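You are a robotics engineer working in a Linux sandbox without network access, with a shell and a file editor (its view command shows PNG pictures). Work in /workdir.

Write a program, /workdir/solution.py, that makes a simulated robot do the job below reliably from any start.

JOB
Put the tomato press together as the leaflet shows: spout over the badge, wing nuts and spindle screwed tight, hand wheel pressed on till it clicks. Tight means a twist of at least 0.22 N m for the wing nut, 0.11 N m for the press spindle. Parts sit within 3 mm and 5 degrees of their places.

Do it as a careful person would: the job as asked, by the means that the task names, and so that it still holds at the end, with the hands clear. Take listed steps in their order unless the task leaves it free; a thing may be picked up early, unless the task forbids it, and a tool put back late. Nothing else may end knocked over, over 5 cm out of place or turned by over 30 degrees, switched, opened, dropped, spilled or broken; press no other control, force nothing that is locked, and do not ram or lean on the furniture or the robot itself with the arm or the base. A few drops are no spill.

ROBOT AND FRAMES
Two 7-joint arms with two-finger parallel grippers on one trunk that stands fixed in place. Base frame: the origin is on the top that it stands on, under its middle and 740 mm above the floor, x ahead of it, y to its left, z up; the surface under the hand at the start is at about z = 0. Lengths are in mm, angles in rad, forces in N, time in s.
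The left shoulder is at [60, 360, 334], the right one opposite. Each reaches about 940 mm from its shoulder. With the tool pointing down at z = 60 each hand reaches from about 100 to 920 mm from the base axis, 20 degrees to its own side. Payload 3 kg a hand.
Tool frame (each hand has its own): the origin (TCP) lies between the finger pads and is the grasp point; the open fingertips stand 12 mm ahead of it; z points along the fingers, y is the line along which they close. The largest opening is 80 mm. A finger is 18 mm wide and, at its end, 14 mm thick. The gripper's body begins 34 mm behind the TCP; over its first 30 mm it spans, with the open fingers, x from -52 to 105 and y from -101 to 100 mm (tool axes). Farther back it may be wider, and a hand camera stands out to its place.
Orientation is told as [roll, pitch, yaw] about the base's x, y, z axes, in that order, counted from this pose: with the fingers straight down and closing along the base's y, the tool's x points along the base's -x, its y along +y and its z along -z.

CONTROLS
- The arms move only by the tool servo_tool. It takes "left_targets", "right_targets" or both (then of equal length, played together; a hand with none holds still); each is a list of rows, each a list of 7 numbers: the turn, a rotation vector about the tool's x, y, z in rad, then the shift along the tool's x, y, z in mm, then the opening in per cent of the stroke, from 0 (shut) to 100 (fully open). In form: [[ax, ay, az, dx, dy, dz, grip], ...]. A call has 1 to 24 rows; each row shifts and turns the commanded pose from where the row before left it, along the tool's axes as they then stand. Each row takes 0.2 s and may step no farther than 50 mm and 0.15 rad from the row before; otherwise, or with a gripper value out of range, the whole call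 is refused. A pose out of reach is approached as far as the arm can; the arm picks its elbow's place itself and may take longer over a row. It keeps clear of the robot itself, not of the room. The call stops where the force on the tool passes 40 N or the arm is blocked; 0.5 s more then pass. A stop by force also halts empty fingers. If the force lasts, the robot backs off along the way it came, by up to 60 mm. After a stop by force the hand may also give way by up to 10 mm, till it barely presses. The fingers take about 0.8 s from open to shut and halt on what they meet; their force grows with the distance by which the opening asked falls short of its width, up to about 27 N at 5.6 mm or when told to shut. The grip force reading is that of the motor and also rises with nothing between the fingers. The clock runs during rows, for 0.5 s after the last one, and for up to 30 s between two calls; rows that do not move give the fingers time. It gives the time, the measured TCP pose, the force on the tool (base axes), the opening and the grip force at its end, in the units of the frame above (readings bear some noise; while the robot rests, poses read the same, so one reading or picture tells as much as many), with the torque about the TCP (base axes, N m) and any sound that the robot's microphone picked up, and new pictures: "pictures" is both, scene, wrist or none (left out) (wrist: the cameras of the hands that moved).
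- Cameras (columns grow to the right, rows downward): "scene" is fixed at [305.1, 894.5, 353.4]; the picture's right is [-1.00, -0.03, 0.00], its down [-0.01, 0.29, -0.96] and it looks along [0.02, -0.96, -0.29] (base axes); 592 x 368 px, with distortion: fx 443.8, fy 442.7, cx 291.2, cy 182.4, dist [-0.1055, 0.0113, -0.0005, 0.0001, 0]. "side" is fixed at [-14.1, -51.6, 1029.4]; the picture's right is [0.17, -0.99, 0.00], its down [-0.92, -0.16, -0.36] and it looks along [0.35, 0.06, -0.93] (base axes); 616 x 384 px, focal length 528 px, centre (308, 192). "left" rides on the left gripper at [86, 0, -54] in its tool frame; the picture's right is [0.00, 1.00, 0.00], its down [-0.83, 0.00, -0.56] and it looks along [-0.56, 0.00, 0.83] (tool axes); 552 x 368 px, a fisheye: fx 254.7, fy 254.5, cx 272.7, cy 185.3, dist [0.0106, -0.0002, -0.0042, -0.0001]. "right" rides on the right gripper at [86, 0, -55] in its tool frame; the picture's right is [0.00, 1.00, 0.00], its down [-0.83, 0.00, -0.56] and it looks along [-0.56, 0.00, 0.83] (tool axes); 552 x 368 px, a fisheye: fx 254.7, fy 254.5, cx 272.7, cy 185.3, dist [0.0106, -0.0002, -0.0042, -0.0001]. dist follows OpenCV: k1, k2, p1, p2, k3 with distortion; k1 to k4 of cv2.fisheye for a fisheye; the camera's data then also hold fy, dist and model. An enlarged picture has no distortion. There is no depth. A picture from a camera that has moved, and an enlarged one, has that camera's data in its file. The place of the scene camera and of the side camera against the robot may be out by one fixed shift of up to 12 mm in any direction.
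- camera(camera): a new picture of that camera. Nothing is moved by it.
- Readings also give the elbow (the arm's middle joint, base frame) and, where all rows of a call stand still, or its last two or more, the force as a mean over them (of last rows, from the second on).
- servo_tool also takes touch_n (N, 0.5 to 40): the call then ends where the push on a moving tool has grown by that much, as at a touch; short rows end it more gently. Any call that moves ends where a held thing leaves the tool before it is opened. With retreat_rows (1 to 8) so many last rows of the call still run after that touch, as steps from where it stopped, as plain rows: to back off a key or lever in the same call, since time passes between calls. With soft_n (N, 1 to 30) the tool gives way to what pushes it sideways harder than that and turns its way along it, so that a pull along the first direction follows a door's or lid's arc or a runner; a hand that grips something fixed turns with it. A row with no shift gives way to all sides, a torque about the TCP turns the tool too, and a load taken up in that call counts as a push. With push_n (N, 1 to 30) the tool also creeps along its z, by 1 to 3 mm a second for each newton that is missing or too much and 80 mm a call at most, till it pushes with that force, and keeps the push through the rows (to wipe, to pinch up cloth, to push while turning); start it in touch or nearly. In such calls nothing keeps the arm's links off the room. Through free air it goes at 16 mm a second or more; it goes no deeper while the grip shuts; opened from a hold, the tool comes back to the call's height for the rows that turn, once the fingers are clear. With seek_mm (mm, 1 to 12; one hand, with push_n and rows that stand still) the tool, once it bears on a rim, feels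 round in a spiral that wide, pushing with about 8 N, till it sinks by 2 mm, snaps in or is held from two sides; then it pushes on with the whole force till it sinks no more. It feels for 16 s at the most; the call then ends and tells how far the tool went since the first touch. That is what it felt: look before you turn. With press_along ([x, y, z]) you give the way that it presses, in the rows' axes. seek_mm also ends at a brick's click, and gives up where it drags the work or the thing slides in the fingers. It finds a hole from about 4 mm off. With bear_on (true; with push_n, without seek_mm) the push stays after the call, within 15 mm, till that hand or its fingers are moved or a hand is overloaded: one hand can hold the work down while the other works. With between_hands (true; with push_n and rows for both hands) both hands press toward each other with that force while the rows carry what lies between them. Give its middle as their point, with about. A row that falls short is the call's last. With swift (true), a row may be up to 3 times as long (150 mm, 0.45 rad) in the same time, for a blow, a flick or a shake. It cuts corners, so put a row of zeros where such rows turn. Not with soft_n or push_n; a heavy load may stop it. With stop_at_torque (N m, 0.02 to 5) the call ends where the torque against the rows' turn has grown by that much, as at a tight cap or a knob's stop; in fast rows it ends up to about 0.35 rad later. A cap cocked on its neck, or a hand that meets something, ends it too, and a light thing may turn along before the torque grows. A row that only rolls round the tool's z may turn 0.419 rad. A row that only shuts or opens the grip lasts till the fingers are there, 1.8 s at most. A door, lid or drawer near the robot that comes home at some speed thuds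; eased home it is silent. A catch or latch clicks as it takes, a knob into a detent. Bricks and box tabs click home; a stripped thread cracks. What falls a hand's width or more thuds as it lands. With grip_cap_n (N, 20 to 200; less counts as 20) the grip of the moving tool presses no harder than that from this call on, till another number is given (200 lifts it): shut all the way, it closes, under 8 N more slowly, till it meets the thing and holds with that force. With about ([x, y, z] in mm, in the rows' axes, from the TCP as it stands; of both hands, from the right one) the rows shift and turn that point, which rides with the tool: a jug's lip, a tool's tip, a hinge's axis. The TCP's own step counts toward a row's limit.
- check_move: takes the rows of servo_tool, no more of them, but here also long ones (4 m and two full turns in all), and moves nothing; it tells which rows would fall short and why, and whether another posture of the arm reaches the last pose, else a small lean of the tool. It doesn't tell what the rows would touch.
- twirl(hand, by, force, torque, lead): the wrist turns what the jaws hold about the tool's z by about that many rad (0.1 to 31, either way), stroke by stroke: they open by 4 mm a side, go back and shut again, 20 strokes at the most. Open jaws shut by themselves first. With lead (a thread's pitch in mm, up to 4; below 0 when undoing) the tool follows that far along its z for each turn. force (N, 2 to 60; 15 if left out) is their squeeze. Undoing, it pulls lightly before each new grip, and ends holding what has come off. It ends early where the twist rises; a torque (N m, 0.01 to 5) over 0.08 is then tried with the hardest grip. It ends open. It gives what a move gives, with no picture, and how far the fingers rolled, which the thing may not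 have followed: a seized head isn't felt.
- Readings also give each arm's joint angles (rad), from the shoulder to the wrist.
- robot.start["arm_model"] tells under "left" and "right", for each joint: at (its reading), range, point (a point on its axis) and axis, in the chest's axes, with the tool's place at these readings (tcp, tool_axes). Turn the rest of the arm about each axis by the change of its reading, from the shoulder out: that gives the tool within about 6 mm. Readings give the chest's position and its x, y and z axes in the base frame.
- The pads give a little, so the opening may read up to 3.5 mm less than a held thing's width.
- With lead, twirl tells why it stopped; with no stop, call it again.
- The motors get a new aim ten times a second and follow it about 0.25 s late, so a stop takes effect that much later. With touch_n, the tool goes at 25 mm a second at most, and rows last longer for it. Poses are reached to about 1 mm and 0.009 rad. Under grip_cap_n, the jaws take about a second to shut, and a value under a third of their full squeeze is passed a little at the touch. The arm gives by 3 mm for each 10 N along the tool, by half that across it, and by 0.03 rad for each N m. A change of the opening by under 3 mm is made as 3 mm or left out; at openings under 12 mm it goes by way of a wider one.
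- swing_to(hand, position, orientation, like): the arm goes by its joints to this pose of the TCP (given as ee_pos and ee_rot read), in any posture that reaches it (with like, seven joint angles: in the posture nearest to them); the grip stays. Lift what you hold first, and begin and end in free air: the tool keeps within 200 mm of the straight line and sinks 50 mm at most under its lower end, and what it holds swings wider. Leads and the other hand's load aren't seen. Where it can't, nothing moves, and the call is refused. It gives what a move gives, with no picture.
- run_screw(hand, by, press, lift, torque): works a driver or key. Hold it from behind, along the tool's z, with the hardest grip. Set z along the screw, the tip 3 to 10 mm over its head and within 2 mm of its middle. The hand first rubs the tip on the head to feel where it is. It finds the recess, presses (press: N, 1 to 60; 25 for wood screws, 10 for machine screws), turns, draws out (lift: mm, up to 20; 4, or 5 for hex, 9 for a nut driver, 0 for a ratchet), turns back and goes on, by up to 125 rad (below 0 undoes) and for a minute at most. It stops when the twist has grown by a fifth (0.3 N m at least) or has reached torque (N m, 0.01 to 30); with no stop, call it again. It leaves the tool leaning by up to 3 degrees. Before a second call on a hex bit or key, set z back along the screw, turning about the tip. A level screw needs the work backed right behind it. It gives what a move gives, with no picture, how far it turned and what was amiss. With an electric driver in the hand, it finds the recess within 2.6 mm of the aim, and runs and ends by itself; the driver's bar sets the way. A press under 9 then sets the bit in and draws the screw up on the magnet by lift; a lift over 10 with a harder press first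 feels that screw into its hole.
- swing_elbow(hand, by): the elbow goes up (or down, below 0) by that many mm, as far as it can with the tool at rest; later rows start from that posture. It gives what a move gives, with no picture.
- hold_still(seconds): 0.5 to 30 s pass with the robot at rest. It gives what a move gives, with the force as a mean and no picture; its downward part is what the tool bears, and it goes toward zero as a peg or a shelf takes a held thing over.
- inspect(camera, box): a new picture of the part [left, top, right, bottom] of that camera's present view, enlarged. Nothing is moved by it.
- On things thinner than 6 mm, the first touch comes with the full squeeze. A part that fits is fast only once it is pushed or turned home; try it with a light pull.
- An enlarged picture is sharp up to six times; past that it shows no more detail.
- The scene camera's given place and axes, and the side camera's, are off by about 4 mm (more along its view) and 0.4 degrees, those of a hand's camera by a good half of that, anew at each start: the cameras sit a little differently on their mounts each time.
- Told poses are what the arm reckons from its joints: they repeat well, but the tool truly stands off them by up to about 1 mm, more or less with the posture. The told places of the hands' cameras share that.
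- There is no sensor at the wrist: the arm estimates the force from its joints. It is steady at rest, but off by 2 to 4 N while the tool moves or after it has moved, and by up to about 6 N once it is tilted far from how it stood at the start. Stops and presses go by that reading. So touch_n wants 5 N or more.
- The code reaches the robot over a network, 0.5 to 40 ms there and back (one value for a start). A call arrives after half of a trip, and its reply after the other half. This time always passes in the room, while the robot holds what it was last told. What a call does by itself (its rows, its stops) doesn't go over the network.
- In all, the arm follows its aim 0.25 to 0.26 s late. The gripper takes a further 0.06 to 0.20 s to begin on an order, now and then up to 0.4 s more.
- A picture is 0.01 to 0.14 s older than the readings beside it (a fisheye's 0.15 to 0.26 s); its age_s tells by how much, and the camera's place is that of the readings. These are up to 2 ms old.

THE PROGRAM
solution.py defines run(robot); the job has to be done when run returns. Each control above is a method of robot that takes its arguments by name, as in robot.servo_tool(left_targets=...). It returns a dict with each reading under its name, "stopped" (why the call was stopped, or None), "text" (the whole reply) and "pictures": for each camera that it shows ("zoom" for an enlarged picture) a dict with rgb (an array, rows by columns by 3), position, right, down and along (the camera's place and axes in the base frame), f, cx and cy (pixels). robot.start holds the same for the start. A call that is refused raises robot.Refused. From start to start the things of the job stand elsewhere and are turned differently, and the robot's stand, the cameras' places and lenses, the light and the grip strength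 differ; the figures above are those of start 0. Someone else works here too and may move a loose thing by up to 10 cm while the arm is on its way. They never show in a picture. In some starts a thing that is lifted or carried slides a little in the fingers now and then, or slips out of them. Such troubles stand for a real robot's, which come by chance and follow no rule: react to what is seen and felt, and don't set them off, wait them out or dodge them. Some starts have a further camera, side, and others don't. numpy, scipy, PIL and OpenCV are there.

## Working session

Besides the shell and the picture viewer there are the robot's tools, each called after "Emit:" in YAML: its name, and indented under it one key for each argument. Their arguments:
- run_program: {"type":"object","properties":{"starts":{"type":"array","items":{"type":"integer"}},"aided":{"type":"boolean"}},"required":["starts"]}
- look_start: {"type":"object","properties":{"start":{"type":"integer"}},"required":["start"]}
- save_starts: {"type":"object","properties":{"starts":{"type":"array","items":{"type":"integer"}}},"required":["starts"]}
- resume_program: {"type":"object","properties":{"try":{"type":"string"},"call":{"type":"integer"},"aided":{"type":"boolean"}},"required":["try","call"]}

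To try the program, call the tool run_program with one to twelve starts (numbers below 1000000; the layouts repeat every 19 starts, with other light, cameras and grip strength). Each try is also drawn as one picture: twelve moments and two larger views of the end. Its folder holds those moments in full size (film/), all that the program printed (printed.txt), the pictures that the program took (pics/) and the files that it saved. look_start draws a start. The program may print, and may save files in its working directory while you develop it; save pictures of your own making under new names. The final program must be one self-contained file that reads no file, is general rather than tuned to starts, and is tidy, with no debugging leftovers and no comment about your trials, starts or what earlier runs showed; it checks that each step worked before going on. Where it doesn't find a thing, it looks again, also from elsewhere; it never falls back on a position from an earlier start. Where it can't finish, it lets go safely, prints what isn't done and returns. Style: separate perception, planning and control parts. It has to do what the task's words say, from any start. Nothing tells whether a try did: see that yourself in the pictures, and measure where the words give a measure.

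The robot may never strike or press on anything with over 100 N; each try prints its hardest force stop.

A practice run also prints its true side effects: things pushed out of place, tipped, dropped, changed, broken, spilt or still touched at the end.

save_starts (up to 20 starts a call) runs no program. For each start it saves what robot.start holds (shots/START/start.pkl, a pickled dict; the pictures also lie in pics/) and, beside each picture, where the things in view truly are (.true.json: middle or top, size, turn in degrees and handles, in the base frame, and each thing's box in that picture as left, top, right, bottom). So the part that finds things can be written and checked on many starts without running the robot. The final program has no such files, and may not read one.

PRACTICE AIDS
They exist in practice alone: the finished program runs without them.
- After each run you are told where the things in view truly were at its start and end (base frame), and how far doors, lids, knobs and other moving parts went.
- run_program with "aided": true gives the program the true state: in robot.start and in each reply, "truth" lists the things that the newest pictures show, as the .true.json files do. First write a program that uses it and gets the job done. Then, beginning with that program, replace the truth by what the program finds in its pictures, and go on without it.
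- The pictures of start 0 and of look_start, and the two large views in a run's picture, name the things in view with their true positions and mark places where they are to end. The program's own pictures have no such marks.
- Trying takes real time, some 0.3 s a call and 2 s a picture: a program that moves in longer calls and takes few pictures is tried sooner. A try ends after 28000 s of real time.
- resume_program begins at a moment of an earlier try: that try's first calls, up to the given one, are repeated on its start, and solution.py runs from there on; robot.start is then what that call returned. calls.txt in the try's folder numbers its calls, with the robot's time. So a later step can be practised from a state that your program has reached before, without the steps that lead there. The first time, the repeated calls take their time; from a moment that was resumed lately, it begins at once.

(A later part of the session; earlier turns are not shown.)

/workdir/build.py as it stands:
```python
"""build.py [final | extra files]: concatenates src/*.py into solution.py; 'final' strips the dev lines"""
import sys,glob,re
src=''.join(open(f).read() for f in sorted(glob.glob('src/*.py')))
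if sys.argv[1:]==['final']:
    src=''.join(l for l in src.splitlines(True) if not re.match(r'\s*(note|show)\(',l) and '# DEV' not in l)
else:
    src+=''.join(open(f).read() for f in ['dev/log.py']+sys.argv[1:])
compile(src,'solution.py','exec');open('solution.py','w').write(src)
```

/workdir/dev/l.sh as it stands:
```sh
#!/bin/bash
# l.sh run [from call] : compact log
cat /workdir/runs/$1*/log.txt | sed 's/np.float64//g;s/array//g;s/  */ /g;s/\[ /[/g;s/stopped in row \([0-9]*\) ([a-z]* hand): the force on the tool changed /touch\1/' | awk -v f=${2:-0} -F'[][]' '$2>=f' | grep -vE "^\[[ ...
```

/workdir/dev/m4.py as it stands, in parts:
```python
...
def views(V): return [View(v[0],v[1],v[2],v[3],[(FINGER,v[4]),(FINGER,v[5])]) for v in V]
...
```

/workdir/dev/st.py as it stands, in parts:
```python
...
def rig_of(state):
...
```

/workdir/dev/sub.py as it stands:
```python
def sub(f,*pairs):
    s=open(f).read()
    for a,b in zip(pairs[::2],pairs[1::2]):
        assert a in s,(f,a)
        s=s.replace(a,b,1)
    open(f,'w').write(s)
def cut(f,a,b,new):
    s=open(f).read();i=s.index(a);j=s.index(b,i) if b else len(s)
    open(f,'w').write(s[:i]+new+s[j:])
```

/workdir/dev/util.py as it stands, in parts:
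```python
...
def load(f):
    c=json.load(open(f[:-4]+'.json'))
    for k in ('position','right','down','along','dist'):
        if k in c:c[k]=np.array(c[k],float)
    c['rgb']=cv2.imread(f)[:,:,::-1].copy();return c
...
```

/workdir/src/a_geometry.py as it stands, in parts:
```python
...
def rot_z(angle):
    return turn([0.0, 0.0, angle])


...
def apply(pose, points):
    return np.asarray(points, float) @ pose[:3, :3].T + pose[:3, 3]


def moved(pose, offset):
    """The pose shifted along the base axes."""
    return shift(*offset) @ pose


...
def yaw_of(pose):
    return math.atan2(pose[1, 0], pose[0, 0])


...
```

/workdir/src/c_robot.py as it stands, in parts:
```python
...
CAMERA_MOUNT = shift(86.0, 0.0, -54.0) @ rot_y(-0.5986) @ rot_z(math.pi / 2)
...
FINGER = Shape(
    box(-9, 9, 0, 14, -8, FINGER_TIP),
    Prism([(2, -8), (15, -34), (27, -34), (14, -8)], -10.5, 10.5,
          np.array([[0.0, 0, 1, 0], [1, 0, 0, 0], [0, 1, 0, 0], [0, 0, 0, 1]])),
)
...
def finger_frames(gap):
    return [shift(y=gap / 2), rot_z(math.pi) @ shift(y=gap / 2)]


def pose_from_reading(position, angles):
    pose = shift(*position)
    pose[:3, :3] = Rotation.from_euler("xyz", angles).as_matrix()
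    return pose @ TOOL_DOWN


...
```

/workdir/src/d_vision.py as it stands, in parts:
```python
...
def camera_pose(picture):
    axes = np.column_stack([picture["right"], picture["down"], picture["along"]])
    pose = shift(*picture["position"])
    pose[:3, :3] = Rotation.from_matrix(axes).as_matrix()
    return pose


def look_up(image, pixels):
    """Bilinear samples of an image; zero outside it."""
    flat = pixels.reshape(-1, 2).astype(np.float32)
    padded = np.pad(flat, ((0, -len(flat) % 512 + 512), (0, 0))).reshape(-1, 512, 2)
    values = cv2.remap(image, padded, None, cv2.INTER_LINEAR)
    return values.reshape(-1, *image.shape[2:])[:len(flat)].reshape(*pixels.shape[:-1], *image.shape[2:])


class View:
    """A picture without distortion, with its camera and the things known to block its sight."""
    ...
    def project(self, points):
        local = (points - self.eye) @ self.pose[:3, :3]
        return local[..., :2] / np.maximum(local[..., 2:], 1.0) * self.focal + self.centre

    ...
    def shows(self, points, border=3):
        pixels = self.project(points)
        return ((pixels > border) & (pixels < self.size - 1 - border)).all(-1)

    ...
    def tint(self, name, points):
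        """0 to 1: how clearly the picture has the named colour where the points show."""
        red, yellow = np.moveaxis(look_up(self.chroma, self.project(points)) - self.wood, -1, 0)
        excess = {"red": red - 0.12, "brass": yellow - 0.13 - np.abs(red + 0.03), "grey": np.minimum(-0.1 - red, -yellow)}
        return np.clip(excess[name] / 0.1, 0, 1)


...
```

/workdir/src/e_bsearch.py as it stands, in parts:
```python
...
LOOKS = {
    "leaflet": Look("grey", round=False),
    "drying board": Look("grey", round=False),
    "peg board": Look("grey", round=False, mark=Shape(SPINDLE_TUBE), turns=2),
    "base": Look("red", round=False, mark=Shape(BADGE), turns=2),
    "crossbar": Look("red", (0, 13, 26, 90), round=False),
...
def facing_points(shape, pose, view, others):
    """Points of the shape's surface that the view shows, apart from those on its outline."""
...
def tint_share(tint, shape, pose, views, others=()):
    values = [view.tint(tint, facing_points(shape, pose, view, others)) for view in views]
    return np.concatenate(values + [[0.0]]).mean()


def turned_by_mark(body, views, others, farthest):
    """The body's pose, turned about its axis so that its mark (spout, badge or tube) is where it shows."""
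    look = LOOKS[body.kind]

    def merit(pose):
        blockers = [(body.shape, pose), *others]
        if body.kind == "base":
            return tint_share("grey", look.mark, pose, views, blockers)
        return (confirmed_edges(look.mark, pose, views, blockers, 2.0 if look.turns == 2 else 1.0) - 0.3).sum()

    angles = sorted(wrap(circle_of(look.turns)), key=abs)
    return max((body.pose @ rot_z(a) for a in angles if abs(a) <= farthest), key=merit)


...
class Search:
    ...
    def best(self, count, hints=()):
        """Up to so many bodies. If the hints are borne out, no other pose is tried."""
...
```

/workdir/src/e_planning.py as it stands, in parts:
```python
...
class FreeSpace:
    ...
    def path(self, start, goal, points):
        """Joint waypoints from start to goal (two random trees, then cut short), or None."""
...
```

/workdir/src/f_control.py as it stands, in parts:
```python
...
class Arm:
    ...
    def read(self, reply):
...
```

Emit:
run_program:
  starts: [65,76,50,53]
  aided: true

```text
start 65: the program ran to its end; ended at 2137 s after 1178 calls; force stops 0; side effects: none; picture: runs/039_start65/film.png
truly, at the start (base frame, mm): press base middle [285.0, 65.0, 78.0], turned -90.0 degrees; juice basin middle [401.0, 410.0, 21.0], turned -90.0 degrees; draining disc middle [257.0, 415.0, 19.0], turned -90.0 degrees; pierced drum middle [406.0, 245.0, 41.0], turned -68.0 degrees; pressing plate middle [270.0, 260.0, 40.0], turned -90.0 degrees; thrust button middle [336.0, -269.0, 15.0], turned 28.0 degrees; press crossbar middle [430.0, -200.0, 20.0], turned -90.0 degrees; column sleeve middle [360.0, -100.0, 63.0], turned -90.0 degrees; washer middle [270.0, -95.0, 18.0], turned -90.0 degrees; column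 sleeve middle [360.0, -155.0, 63.0], turned -90.0 degrees; washer middle [270.0, -145.0, 18.0], turned -90.0 degrees; wing nut middle [270.0, -200.0, 18.0], turned 0.0 degrees; wing nut middle [208.0, -200.0, 8.0], turned -8.0 degrees; press spindle middle [311.0, -114.0, 20.0], turned 152.0 degrees; hand wheel middle [359.0, -345.0, 17.0], turned -108.0 degrees; press leaflet middle [621.0, 104.0, 133.0], turned -90.0 degrees
truly, at the end (base frame, mm): press base middle [285.0, 65.0, 78.0], turned -90.0 degrees; juice basin middle [273.0, 65.0, 31.0], turned -90.0 degrees; draining disc middle [284.0, 66.0, 33.0], turned -108.0 degrees; pierced drum middle [285.0, 66.0, 55.0], turned -47.0 degrees; pressing plate middle [285.0, 65.0, 76.0], turned 164.0 degrees; thrust button middle [284.0, 65.0, 107.0], turned 61.0 degrees; press crossbar middle [285.0, 65.0, 140.0], turned -90.0 degrees; column sleeve middle [285.0, -16.0, 73.0], turned -100.0 degrees; washer middle [286.0, 147.0, 145.0], turned -91.0 degrees; column sleeve middle [286.0, 146.0, 73.0], turned -89.0 degrees; washer middle [285.0, -17.0, 145.0], turned -15.0 degrees; wing nut middle [286.0, -17.0, 157.0], turned -153.0 degrees; wing nut middle [286.0, 147.0, 157.0], turned 74.0 degrees; press spindle middle [285.0, 65.0, 153.0], turned -115.0 degrees; hand wheel middle [285.0, 65.0, 188.0], turned 113.0 degrees
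At the wheel: the right hand did not get where it was sent (stopped in row 2 (right hand): the held thing left the tool; the commanded pose is now the measured one). Looking again.
At the wheel: the wheel slipped out of the fingers. Looking again.
The press is put together.

start 76: the program ran to its end; ended at 3200 s after 1877 calls; force stops 0; side effects: none; picture: runs/039_start76/film.png
truly, at the start (base frame, mm): press base middle [312.0, -15.0, 78.0], turned -170.0 degrees; juice basin middle [400.0, 363.0, 21.0], turned -90.0 degrees; draining disc middle [256.0, 368.0, 19.0], turned -90.0 degrees; pierced drum middle [395.0, 153.0, 41.0], turned -177.0 degrees; pressing plate middle [269.0, 213.0, 40.0], turned -90.0 degrees; thrust button middle [262.0, -241.0, 15.0], turned -120.0 degrees; press crossbar middle [430.0, -250.0, 20.0], turned -90.0 degrees; column sleeve middle [360.0, -150.0, 63.0], turned -90.0 degrees; washer middle [270.0, -145.0, 18.0], turned -90.0 degrees; column sleeve middle [360.0, -205.0, 63.0], turned -90.0 degrees; washer middle [270.0, -195.0, 18.0], turned -90.0 degrees; wing nut middle [210.0, -335.0, 8.0], turned -170.0 degrees; wing nut middle [228.0, -295.0, 16.0], turned -136.0 degrees; press spindle middle [319.0, -171.0, 20.0], turned -158.0 degrees; hand wheel middle [365.0, -374.0, 22.0], turned 76.0 degrees; press leaflet middle [625.0, 93.0, 133.0], turned -91.0 degrees
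truly, at the end (base frame, mm): press base middle [312.0, -15.0, 78.0], turned -170.0 degrees; juice basin middle [310.0, -4.0, 31.0], turned -169.0 degrees; draining disc middle [313.0, -16.0, 33.0], turned 53.0 degrees; pierced drum middle [314.0, -16.0, 55.0], turned -84.0 degrees; pressing plate middle [312.0, -16.0, 76.0], turned 57.0 degrees; thrust button middle [312.0, -15.0, 107.0], turned -7.0 degrees; press crossbar middle [311.0, -16.0, 140.0], turned -170.0 degrees; column sleeve middle [231.0, -30.0, 73.0], turned 128.0 degrees; washer middle [232.0, -31.0, 145.0], turned -59.0 degrees; column sleeve middle [393.0, -1.0, 73.0], turned -159.0 degrees; washer middle [392.0, -1.0, 145.0], turned -72.0 degrees; wing nut middle [231.0, -31.0, 157.0], turned 45.0 degrees; wing nut middle [393.0, -1.0, 157.0], turned -136.0 degrees; press spindle middle [311.0, -16.0, 153.0], turned 5.0 degrees; hand wheel middle [311.0, -16.0, 188.0], turned -146.0 degrees
At the basin: the basin is not where it was. Looking again.
At the crossbar: the crossbar slipped out of the fingers. Looking again.
At the nut: the nut slipped out of the fingers. Looking again.
At the nut: the right hand did not get where it was sent (stopped in row 1 (right hand): the held thing left the tool; the commanded pose is now the measured one). Looking again.
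At the nut: the nut slipped out of the fingers. Looking again.
At the wheel: the wheel does not go into its place. Looking again.
The press is put together.

start 50: the program ran to its end; ended at 3062 s after 1812 calls; force stops 2, the hardest at 40 N; side effects: none; picture: runs/039_start50/film.png
truly, at the start (base frame, mm): press base middle [231.0, 60.0, 78.0], turned 89.0 degrees; juice basin middle [354.0, 390.0, 21.0], turned -78.0 degrees; draining disc middle [207.0, 415.0, 19.0], turned -90.0 degrees; pierced drum middle [365.0, 255.0, 41.0], turned -90.0 degrees; pressing plate middle [220.0, 260.0, 40.0], turned -90.0 degrees; thrust button middle [189.0, -260.0, 15.0], turned -6.0 degrees; press crossbar middle [393.0, -223.0, 20.0], turned -79.0 degrees; column sleeve middle [310.0, -100.0, 63.0], turned -90.0 degrees; washer middle [220.0, -95.0, 18.0], turned -90.0 degrees; column sleeve middle [310.0, -155.0, 63.0], turned -90.0 degrees; washer middle [220.0, -145.0, 18.0], turned -90.0 degrees; wing nut middle [279.0, -220.0, 16.0], turned 140.0 degrees; wing nut middle [178.0, -130.0, 16.0], turned -78.0 degrees; press spindle middle [391.0, -85.0, 20.0], turned 122.0 degrees; hand wheel middle [295.0, -323.0, 22.0], turned 127.0 degrees; press leaflet middle [569.0, 136.0, 133.0], turned -93.0 degrees
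truly, at the end (base frame, mm): press base middle [232.0, 55.0, 78.0], turned 90.0 degrees; juice basin middle [244.0, 53.0, 31.0], turned 90.0 degrees; draining disc middle [232.0, 54.0, 33.0], turned -110.0 degrees; pierced drum middle [232.0, 55.0, 55.0], turned 10.0 degrees; pressing plate middle [232.0, 55.0, 76.0], turned 35.0 degrees; thrust button middle [232.0, 54.0, 107.0], turned -124.0 degrees; press crossbar middle [232.0, 55.0, 140.0], turned -90.0 degrees; column sleeve middle [232.0, 137.0, 73.0], turned 15.0 degrees; washer middle [232.0, 136.0, 145.0], turned -94.0 degrees; column sleeve middle [231.0, -27.0, 73.0], turned 37.0 degrees; washer middle [231.0, -27.0, 145.0], turned 157.0 degrees; wing nut middle [231.0, 137.0, 157.0], turned -106.0 degrees; wing nut middle [231.0, -27.0, 157.0], turned 156.0 degrees; press spindle middle [380.0, -92.0, 20.0], turned -148.0 degrees; hand wheel middle [298.0, -323.0, 22.0], turned 128.0 degrees
At the button: the left arm finds no way to where it is needed. Looking again.
At the button: the left arm finds no way to where it is needed. Looking again.
At the button: the left arm finds no way to where it is needed. Looking again.
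At the button: the left arm finds no way to where it is needed. Looking again.
At the button: the left arm finds no way to where it is needed. Looking again.
At the sleeve: the sleeve does not go into its place. Looking again.
At the washer: the right hand was stopped on its way to a look. Looking again.
At the washer: the right arm finds no way to where it is needed. Looking again.
At the washer: the right hand did not get where it was sent (out of reach). Looking again.
At the nut: the nut slipped out of the fingers. Looking again.
At the nut: the left hand did not get where it was sent (stopped in row 2 (left hand): the force on the tool passed its limit at 40 N (the readings are from after the stop); the commanded pose is now the measured one). Looking again.
At the nut: the nut slipped out of the fingers. Looking again.
At the nut: the left hand did not get where it was sent (stopped in row 3 (left hand): the force on the tool passed its limit at 40 N (the readings are from after the stop); the commanded pose is now the measured one). Looking again.
At the nut: the nut slipped out of the fingers. Looking again.
At the nut: the nut slipped out of the fingers. Looking again.
At the nut: the left hand did not get where it was sent (stopped in row 3 (left hand): the held thing left the tool; the commanded pose is now the measured one). Looking again.
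At the nut: the nut slipped out of the fingers. Looking again.
Stopped, as the nut slipped out of the fingers. Not done: nut, spindle, wheel.

start 53: the program ran to its end; ended at 882 s after 667 calls; force stops 0; side effects: none; picture: runs/039_start53/film.png
truly, at the start (base frame, mm): press base middle [226.0, 58.0, 78.0], turned 24.0 degrees; juice basin middle [398.0, 419.0, 21.0], turned -90.0 degrees; draining disc middle [263.0, 408.0, 19.0], turned -3.0 degrees; pierced drum middle [384.0, 244.0, 41.0], turned -93.0 degrees; pressing plate middle [267.0, 269.0, 40.0], turned -90.0 degrees; thrust button middle [229.0, -344.0, 12.0], turned -7.0 degrees; press crossbar middle [445.0, -272.0, 20.0], turned -69.0 degrees; column sleeve middle [360.0, -100.0, 63.0], turned -90.0 degrees; washer middle [270.0, -95.0, 18.0], turned -90.0 degrees; column sleeve middle [360.0, -155.0, 63.0], turned -90.0 degrees; washer middle [270.0, -145.0, 18.0], turned -90.0 degrees; wing nut middle [243.0, -205.0, 16.0], turned -98.0 degrees; wing nut middle [269.0, -271.0, 16.0], turned 45.0 degrees; press spindle middle [315.0, -210.0, 20.0], turned 81.0 degrees; hand wheel middle [341.0, -327.0, 22.0], turned -98.0 degrees; press leaflet middle [608.0, 126.0, 133.0], turned -90.0 degrees
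truly, at the end (base frame, mm): press base middle [226.0, 58.0, 78.0], turned 24.0 degrees; juice basin middle [220.0, 70.0, 31.0], turned -156.0 degrees; draining disc middle [225.0, 60.0, 33.0], turned 143.0 degrees; pierced drum middle [226.0, 60.0, 55.0], turned 15.0 degrees; pressing plate middle [225.0, 59.0, 76.0], turned -106.0 degrees; thrust button middle [229.0, -344.0, 12.0], turned -7.0 degrees; press crossbar middle [445.0, -272.0, 20.0], turned -69.0 degrees; column sleeve middle [360.0, -100.0, 63.0], turned -90.0 degrees; washer middle [270.0, -95.0, 18.0], turned -90.0 degrees; column sleeve middle [360.0, -155.0, 63.0], turned -90.0 degrees; washer middle [270.0, -145.0, 18.0], turned -90.0 degrees; wing nut middle [243.0, -205.0, 16.0], turned -98.0 degrees; wing nut middle [269.0, -271.0, 16.0], turned 45.0 degrees; press spindle middle [315.0, -210.0, 20.0], turned 81.0 degrees; hand wheel middle [341.0, -327.0, 22.0], turned -98.0 degrees
At the button: the left arm finds no way to where it is needed. Looking again.
At the button: the left arm finds no way to where it is needed. Looking again.
At the button: the left arm finds no way to where it is needed. Looking again.
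At the button: the left arm finds no way to where it is needed. Looking again.
At the button: the left arm finds no way to where it is needed. Looking again.
At the button: the right arm finds no way to where it is needed. Looking again.
At the button: the right arm finds no way to where it is needed. Looking again.
At the button: the right arm finds no way to where it is needed. Looking again.
Stopped, as the right arm finds no way to where it is needed. Not done: button, sleeve, sleeve, crossbar, washer, washer, nut, nut, spindle, wheel.
```

View /workdir/runs/039_start65/film.png

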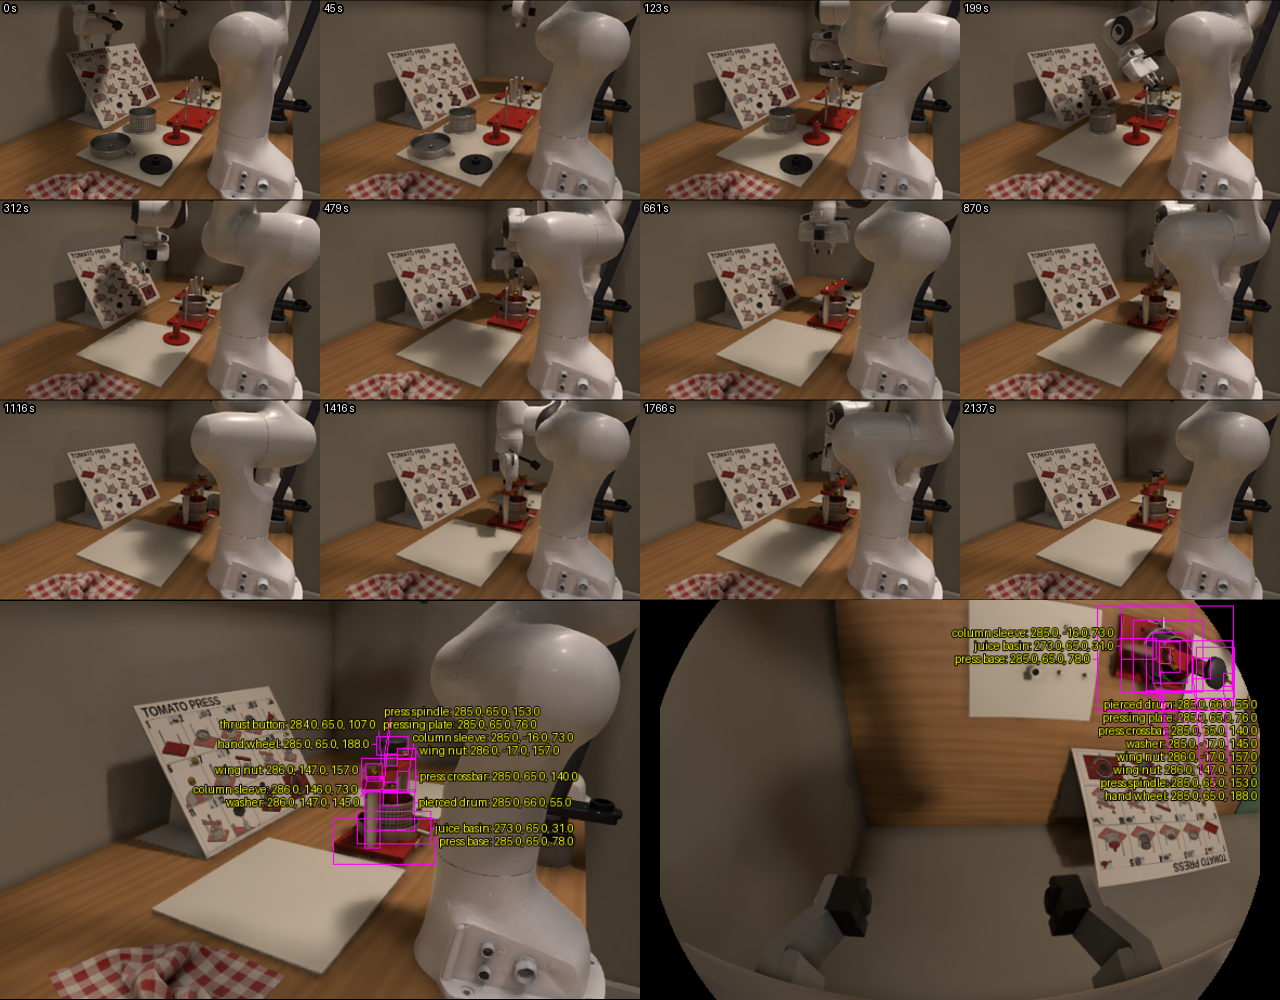

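```bash
cd /workdir; head -c 1500 runs/039_start53/log.txt | sed 's/np.float64//g;s/array//g;s/  */ /g' | cut -c1-200; W=150 dev/l.sh 039_start53 56 | awk -F'[][]' '$2<=112' | grep -vE "settle|TRUTH" | cut -c1-140; ls runs/039_start53/s0[0-1]*
```

```text
[9] mount left [-0.42 2.17 -2.64] 0.844
[18] mount right [-2.13 1.20 -0.69] 0.861
[56] edge 0 742.000 0.079
[56] edge 1 -584.000 0.172
[56] leaflet [((0.72), ([611.00, 127.00, 135.00]), 0), ((0.42), ([579.00, 391.00, 138.00]), 0)]
[56] drying board [((0.76), ([341.00, 345.00, 3.00]), 0), ((0.5), ([ 359.00, -218.00, 4.00]), 0)]
[56] peg board [((0.65), ([ 340.00, -199.00, 21.00]), 0)]
[56] base [((0.75), ([226.00, 60.00, 78.00]), 0), ((0.13), ([336.00, 595.00, 79.00]), 0)]
[56] crossbar [((0.76), ([ 444.00, -270.00, 21.00]), 0), ((0.13), ([379.00, 510.00, 12.00]), 0)]
[56] basin [((0.71), ([398.00, 420.00, 19.00]), 0), ((0.32), ([401.00, 235.00, 19.00]), 0)]
[56] drum [((0.77), ([385.00, 245.00, 40.00]), 0), ((0.27), ([263.00, 411.00, 42.00]), 0)]
[56] plate [((0.82), ([266.00, 270.00, 39.00]), 0), ((0.19), ([272.00, 642.00, 32.00]), 0)]
[56] disc [((0.67), ([263.00, 409.00, 18.00]), 0), ((0.44), ([385.00, 245.00, 19.00]), 0)]
[56] wheel [((0.73), ([ 341.00, -326.00, 19.00]), 0), ((0.27), ([399.00, 390.00, 19.00]), 0)]
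[56] spindle [((0.6), ([ 315.00, -209.00, 21.00]), 90), ((0.21), ([315.00, 571.00, 12.00]), 62)]
[56] button [((
[56] base [((0.75), ([226.00, 60.00, 78.00]), 0), ((0.13), ([336.00, 595.00, 79.00]), 0)]
[56] crossbar [((0.76), ([444.00, -270.00, 21.00]), 0), ((0.13), ([379.00, 510.00, 12.00]), 0)]
[56] basin [((0.71), ([398.00, 420.00, 19.00]), 0), ((0.32), ([401.00, 235.00, 19.00]), 0)]
[56] drum [((0.77), ([385.00, 245.00, 40.00]), 0), ((0.27), ([263.00, 411.00, 42.00]), 0)]
[56] plate [((0.82), ([266.00, 270.00, 39.00]), 0), ((0.19), ([272.00, 642.00, 32.00]), 0)]
[56] disc [((0.67), ([263.00, 409.00, 18.00]), 0), ((0.44), ([385.00, 245.00, 19.00]), 0)]
[56] wheel [((0.73), ([341.00, -326.00, 19.00]), 0), ((0.27), ([399.00, 390.00, 19.00]), 0)]
[56] spindle [((0.6), ([315.00, -209.00, 21.00]), 90), ((0.21), ([315.00, 571.00, 12.00]), 62)]
[56] button [((0.56), ([229.00, -340.00, 13.00]), 0), ((0.3), ([238.00, -213.00, 13.00]), 0)]
[56] nut [((0.65), ([243.00, -204.00, 17.00]), 92), ((0.63), ([269.00, -270.00, 17.00]), 94)]
[56] ===== basin left [398.30 420.06 21.00] 0.256 10 1.622 [226.30 58.53 18.00] 0.000 22.000 22.000 0.000
[68] examine basin [398.75 419.44 20.39] 0.000 moved [0.44 -0.62 -0.61] 0.669
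[71] down False [0.34 -0.03 0.30] [0.70 0.00 -1.40]
[72] shut 9.200 [0.70 -0.90 -0.60]
[76] grip basin 9.200 [-0.01 -0.09 0.77] [0.00 -0.00 0.00] 0.678
[89] press [225.82 58.98 -0.00] -2.714 moved [-0.48 0.45 -0.00] 0.669
[89] support base [225.83 58.97 -0.10] moved [0.01 -0.01 -0.10] 0.668
[91] grip basin 9.200 [0.26 0.13 0.96] [-0.00 -0.00 0.00] 0.683
[98] touch 2.745 [0.00 -0.50 -1.70]
[98] inserted [-0.39 0.64 -0.26] [0.00 -0.50 -1.70] [0.05 -0.07 0.20]
[99] open 22.300 [0.00 -0.60 -0.80]
runs/039_start53/s001_68.jpg
runs/039_start53/s002_68.jpg
runs/039_start53/s003_76.jpg
runs/039_start53/s004_89.jpg
runs/039_start53/s005_89.jpg
runs/039_start53/s006_91.jpg
runs/039_start53/s007_115.jpg
runs/039_start53/s008_115.jpg
runs/039_start53/s009_128.jpg
runs/039_start53/s010_128.jpg
runs/039_start53/s011_135.jpg
runs/039_start53/s012_140.jpg
runs/039_start53/s013_161.jpg
runs/039_start53/s014_161.jpg
runs/039_start53/s015_168.jpg
runs/039_start53/s016_185.jpg
runs/039_start53/s017_185.jpg
runs/039_start53/s018_187.jpg
runs/039_start53/s019_205.jpg
```

```bash
cd /workdir && ls runs/039_start53/pics | sed -n '1,40p' | tr '\n' ' '; cat runs/039_start53/pics/$(ls runs/039_start53/pics | grep zoom.json | sed -n 10p); sed -n 1,75p src/d_vision.py
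```

```text
000_left.json 000_left.png 000_right.json 000_right.png 000_scene.json 000_scene.png 000_side.json 000_side.png 004_zoom.json 004_zoom.png 005_zoom.json 005_zoom.png 009_zoom.json 009_zoom.png 010_zoom.json 010_zoom.png 015_zoom.json 015_zoom.png 016_zoom.json 016_zoom.png 019_zoom.json 019_zoom.png 020_zoom.json 020_zoom.png 029_zoom.json 029_zoom.png 030_zoom.json 030_zoom.png 034_zoom.json 034_zoom.png 035_zoom.json 035_zoom.png 038_zoom.json 038_zoom.png 039_zoom.json 039_zoom.png 043_zoom.json 043_zoom.png 051_zoom.json 051_zoom.png {"position": [449.2, 291.1, 420.4], "right": [0.0038, -1.0, 0.0027], "down": [-0.8878, -0.0021, 0.4601], "along": [-0.4601, -0.0041, -0.8878], "f": 444.0, "cx": 93.7, "cy": 423.3, "age_s": 0.238}

# ======================================================================================
# Perception I: pictures, and fitting a part's edges to them
# ======================================================================================

def camera_pose(picture):
    axes = np.column_stack([picture["right"], picture["down"], picture["along"]])
    pose = shift(*picture["position"])
    pose[:3, :3] = Rotation.from_matrix(axes).as_matrix()
    return pose


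def look_up(image, pixels):
    """Bilinear samples of an image; zero outside it."""
    flat = pixels.reshape(-1, 2).astype(np.float32)
    padded = np.pad(flat, ((0, -len(flat) % 512 + 512), (0, 0))).reshape(-1, 512, 2)
    values = cv2.remap(image, padded, None, cv2.INTER_LINEAR)
    return values.reshape(-1, *image.shape[2:])[:len(flat)].reshape(*pixels.shape[:-1], *image.shape[2:])


class View:
    """A picture without distortion, with its camera and the things known to block its sight."""

    def __init__(self, rgb, pose, focal, centre, blockers=()):
        self.rgb, self.pose, self.focal, self.centre = rgb, pose, focal, np.array(centre, float)
        self.blockers = list(blockers)
        self.size = np.array(rgb.shape[1::-1])
        smooth = cv2.GaussianBlur(rgb.astype(np.float32), (0, 0), 1.0)
        gx, gy = (cv2.Sobel(smooth, cv2.CV_32F, *order, scale=1 / 8) for order in ((1, 0), (0, 1)))
        tensor = np.stack([(gx * gx).mean(2), (gx * gy).mean(2), (gy * gy).mean(2)], -1)
        grain = np.percentile(np.sqrt(tensor[::3, ::3, 0] + tensor[::3, ::3, 2]), 40)
        brightness = cv2.GaussianBlur(smooth.mean(2), (0, 0), 4.0)
        self.tensor = tensor / ((0.012 * brightness + 1.5 * grain + 0.05) ** 2)[..., None]
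        self.chroma = -np.diff(np.log(smooth + 4), axis=2)    # red against green, green against blue
        self.wood = np.zeros(2)                               # the chroma of the table in this camera

    @property
    def eye(self):
        return self.pose[:3, 3]

    def project(self, points):
        local = (points - self.eye) @ self.pose[:3, :3]
        return local[..., :2] / np.maximum(local[..., 2:], 1.0) * self.focal + self.centre

    def rays(self, pixels):
        flat = (np.asarray(pixels, float) - self.centre) / self.focal
        return unit(np.concatenate([flat, np.ones_like(flat[..., :1])], -1) @ self.pose[:3, :3].T)

    def shows(self, points, border=3):
        pixels = self.project(points)
        return ((pixels > border) & (pixels < self.size - 1 - border)).all(-1)

    def pixel_size(self, point):
        return np.linalg.norm(point - self.eye) / self.focal

    def edge_strength(self, pixels, direction):
        """0 to 1: how clearly an edge runs through each pixel in the given direction."""
        return directed_strength(look_up(self.tensor, pixels), direction[..., 0], direction[..., 1])

    def layers(self):
        """The strength of edges in eight directions."""
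        return [(255 * directed_strength(self.tensor, math.cos(a), math.sin(a)) ** 2).astype(np.uint8)
                for a in circle_of(8) / 2]

    def edge_maps(self, tolerance):
        """For each direction: how much an edge within the tolerance (in pixels) stands out against
        edges of other directions. Also gives the scale of the maps."""
        block, width = max(1, int(tolerance / 1.5)), 2 * int(round(0.8 * tolerance)) + 1
        grown = [cv2.dilate(layer, np.ones((width, width), np.uint8))[::block, ::block] for layer in self.layers]
        maps = np.array([cv2.GaussianBlur(g.astype(np.float32), (0, 0), 0.6 * tolerance / block) for g in grown])
        return (maps - 0.8 * maps.mean(0)) / 255, 1 / block

    def tint(self, name, points):
```

```bash
cd /workdir && sed -n 75,90p src/d_vision.py; cat >> dev/st.py <<'E'
import os,json
def survey_views(run,lo=19,hi=56):
    """the near survey views of a run between two call numbers"""
    d=glob.glob('/workdir/runs/'+run+'*')[0];S=pickle.load(open(sorted(glob.glob(d+'/state_*'))[0],'rb'))
    mv=[l.replace('[',' ').replace(']',' ').split() for l in open(d+'/moves.txt')];mv=[m for m in mv if m[2] in 'lr']
    Z=sorted(glob.glob(d+'/pics/*_zoom.json'),key=lambda f:int(os.path.basename(f).split('_')[0]));views=[]
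    for f in Z:
        c=json.load(open(f));n=int(os.path.basename(f).split('_')[0])
        if not lo+3<=n<=hi*1.35: continue
        pose=camera_pose(c);best=None
        for m in mv:
            if lo<=int(m[0])<=hi and m[1]=='swing':
                v=[float(x) for x in m[4:10]];T=pose_from_reading(v[:3],v[3:]);e=np.linalg.norm((T@CAMERA_MOUNT)[:3,3]-pose[:3,3])
                if e<6: best=(m[2],T)
        if best is None: continue
        a=S['arms']['left' if best[0]=='l' else 'right']
        v=View(cv2.imread(f[:-4]+'png')[:,:,::-1].copy(),pose@a['mount_error'],c['f'],(c['cx']-.5,c['cy']-.5),[(FINGER,best[1]@fr) for fr in finger_frames(80)]);v.wood=a['wood'];v.name=n;views.append(v)
    return views
E
cat > dev/v11.py <<'E'
exec(open('/workdir/dev/st.py').read())
tiles=[]
for run in sys.argv[1:]:
    V=survey_views(run);r,rig=rig_of(os.path.basename(glob.glob('runs/'+run+'*')[0])+'/state_0*basin*');b=rig.scene.built[0];M=LOOKS['base'].mark
    print(run,len(V))
    for a in (0,math.pi):
        pose=b.pose@rot_z(a);out=[]
        for v in V:
            p=facing_points(M,pose,v,[(b.shape,pose)])
            if len(p): 
                out.append((v.name,len(p),round(float(v.tint('grey',p).mean()),2),round(float(v.tint('red',p).mean()),2)))
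                u=v.project(apply(pose,M.middle)).astype(int);im=np.pad(v.rgb,((90,90),(90,90),(0,0)))[max(u[1]+30,0):,max(u[0],0):][:120,:180,::-1].copy()
                if im.shape[:2]==(120,180) and run==sys.argv[1]:
                    im=np.clip(im*(220/np.percentile(im,99)),0,255).astype(np.uint8)
                    for q in (v.project(p)-u+(90,60))[::3]: im[int(np.clip(q[1],0,119)),int(np.clip(q[0],0,179))]=(0,255,0)
                    tiles.append(cv2.resize(im,None,fx=1.6,fy=1.6))
        print(' ',round(a),round(tint_share('grey',M,pose,V,[(b.shape,pose)]),2),out)
while len(tiles)%4: tiles.append(tiles[0]*0)
cv2.imwrite('v/badge.png',np.vstack([np.hstack(tiles[i:i+4]) for i in range(0,len(tiles),4)]))
E
python3 dev/v11.py 039_start53 039_start50 039_start65 039_start76 038_start55 | cut -c1-250
```

```text
    def tint(self, name, points):
        """0 to 1: how clearly the picture has the named colour where the points show."""
        red, yellow = np.moveaxis(look_up(self.chroma, self.project(points)) - self.wood, -1, 0)
        excess = {"red": red - 0.12, "brass": yellow - 0.13 - np.abs(red + 0.03), "grey": np.minimum(-0.1 - red, -yellow)}
        return np.clip(excess[name] / 0.1, 0, 1)


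def directed_strength(tensor, c, s):
    xx, xy, yy = np.moveaxis(tensor, -1, 0)
    along = np.maximum(xx * c * c + 2 * xy * c * s + yy * s * s, 0)
    excess = np.maximum(np.sqrt(np.maximum(xx + yy - along, 0)) - 1.5 * np.sqrt(along), 0)
    return excess / (excess + 1.0)


def hidden_by(shape, pose, points, eye):
    """Which points the shape at this pose hides from the eye."""
039_start53 14
  0 0.01 [(30, 42, 0.0, 0.0), (34, 42, 0.0, 0.89), (38, 39, 0.03, 0.0), (43, 9, 0.0, 0.04)]
  3 0.0 [(51, 42, 0.0, 0.07), (58, 42, 0.0, 0.0), (62, 42, 0.0, 0.0)]
039_start50 14
  0 0.31 [(30, 42, 0.0, 0.12), (51, 42, 0.62, 0.07)]
  3 0.0 [(34, 11, 0.0, 1.0)]
039_start65 14
  0 0.0 [(43, 14, 0.0, 1.0)]
  3 0.0 [(30, 42, 0.0, 0.74), (51, 42, 0.0, 0.59)]
039_start76 14
  0 0.17 [(30, 42, 0.23, 0.0), (34, 39, 0.16, 0.0), (38, 42, 0.11, 0.0), (43, 39, 0.21, 0.0)]
  3 0.0 [(50, 42, 0.0, 0.12), (57, 14, 0.0, 0.01), (61, 42, 0.0, 1.0), (65, 42, 0.0, 0.67)]
038_start55 14
  0 0.08 [(30, 42, 0.0, 0.01), (51, 42, 0.17, 0.0)]
  3 0.0 [(34, 42, 0.0, 0.0), (38, 42, 0.0, 0.0), (43, 42, 0.0, 0.0), (58, 31, 0.0, 0.0), (62, 42, 0.0, 0.0)]
```

View /workdir/v/badge.png

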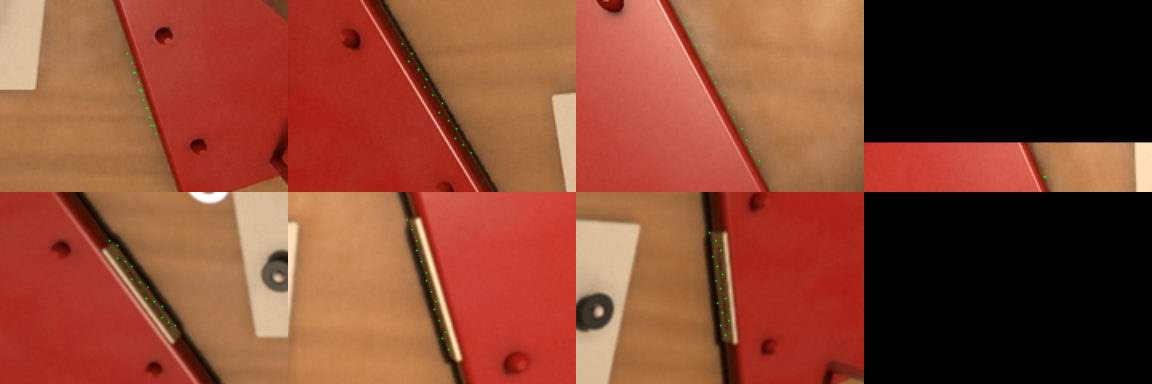

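```bash
cd /workdir && cat > /tmp/e7.py <<'E'
exec(open('dev/sub.py').read())
sub('src/e_bsearch.py',
'''def turned_by_mark(body, views, others, farthest):''','''def badge_contrast(pose, views):
    """How much the base's side differs, at both ends of where the badge would be, from the side beyond them."""
    lines = [(-69.0, 15.0), (-71.0, 15.0), (-70.0, 12.0), (-70.0, 8.0), (-67.5, 15.0)]
    points = apply(pose, [[[[(end * (start + x), y, z) for x in range(0, 12, 2)] for start in (22, 40)]
                           for end in (-1, 1)] for y, z in lines])
    contrasts = [0.0, 0.0]
    for view in views:
        if view.shows(points).all():
            colours = np.log(look_up(view.rgb, view.project(points)).mean(3) + 8)
            steps = colours[:, :, 0] - colours[:, :, 1]
            contrasts.append(math.sqrt(max((steps[:, 0] * steps[:, 1]).sum(1).max(), 0)))
    return np.mean(sorted(contrasts)[-2:])


def turned_by_mark(body, views, others, farthest):''',
'''        blockers = [(body.shape, pose), *others]
        if body.kind == "base":
            return tint_share("grey", look.mark, pose, views, blockers)
''','''        if body.kind == "base":
            return badge_contrast(pose, views)
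        blockers = [(body.shape, pose), *others]
''')
E
python3 /tmp/e7.py; python3 build.py; cat > dev/v12.py <<'E'
exec(open('/workdir/dev/st.py').read())
for d in sys.argv[1:]:
    if d.endswith('.pkl'):
        V,truth=pickle.load(open(d,'rb'));n=int(d.split('start')[1][:2]);r,rig=rig_of('found/%d'%n)
        if not isinstance(V[0],View): V=[View(*v[:4]) if isinstance(v,tuple) else v for v in V]
    else:
        run=os.path.basename(d);V=survey_views(run);r,rig=rig_of(run+'/state_0*basin*')
    b=rig.scene.built[0]
    print(d,len(V),round(np.degrees(yaw_of(b.pose))),[round(badge_contrast(b.pose@rot_z(a),V),2) for a in (0,math.pi)],[round(badge_contrast(moved(b.pose@rot_z(a),(2,2,0)),V),2) for a in (0,math.pi)])
E
python3 dev/v12.py runs/03[789]_start* 2>&1 | sed 's/np.float64//g'; grep -n "survey.pkl" dev/*.py | head -3
```

```text
runs/037_start38 14 -169 [(2.51), (0.18)] [(2.03), (0.21)]
runs/037_start39 14 161 [(2.94), (0.15)] [(2.73), (0.17)]
runs/037_start41 14 166 [(2.53), (0.15)] [(2.31), (0.17)]
runs/037_start43 14 -18 [(2.49), (0.16)] [(2.67), (0.16)]
runs/038_start46 14 -90 [(1.64), (0.16)] [(1.5), (0.15)]
runs/038_start48 14 -100 [(1.99), (0.13)] [(2.02), (0.07)]
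runs/038_start55 14 88 [(2.36), (0.28)] [(1.77), (0.29)]
runs/038_start57 14 -170 [(2.98), (0.22)] [(1.66), (0.23)]
runs/039_start50 14 88 [(2.3), (0.13)] [(2.37), (0.2)]
runs/039_start53 14 -155 [(0.11), (2.8)] [(0.11), (2.64)]
runs/039_start65 14 -90 [(1.75), (0.3)] [(1.75), (0.2)]
runs/039_start76 14 -170 [(2.64), (0.19)] [(2.39), (0.23)]
dev/sv.py:4:    V,T=pickle.load(open(glob.glob(f'/workdir/runs/*_start{n}/survey.pkl')[-1],'rb'));out=[]
dev/sv.py:8:STARTS=[int(f.split('start')[1].split('/')[0]) for f in sorted(glob.glob('/workdir/runs/*/survey.pkl'))]
dev/y4.py:25:    _pk.dump((out,robot.start.get('truth')),open('survey.pkl','wb'))
```

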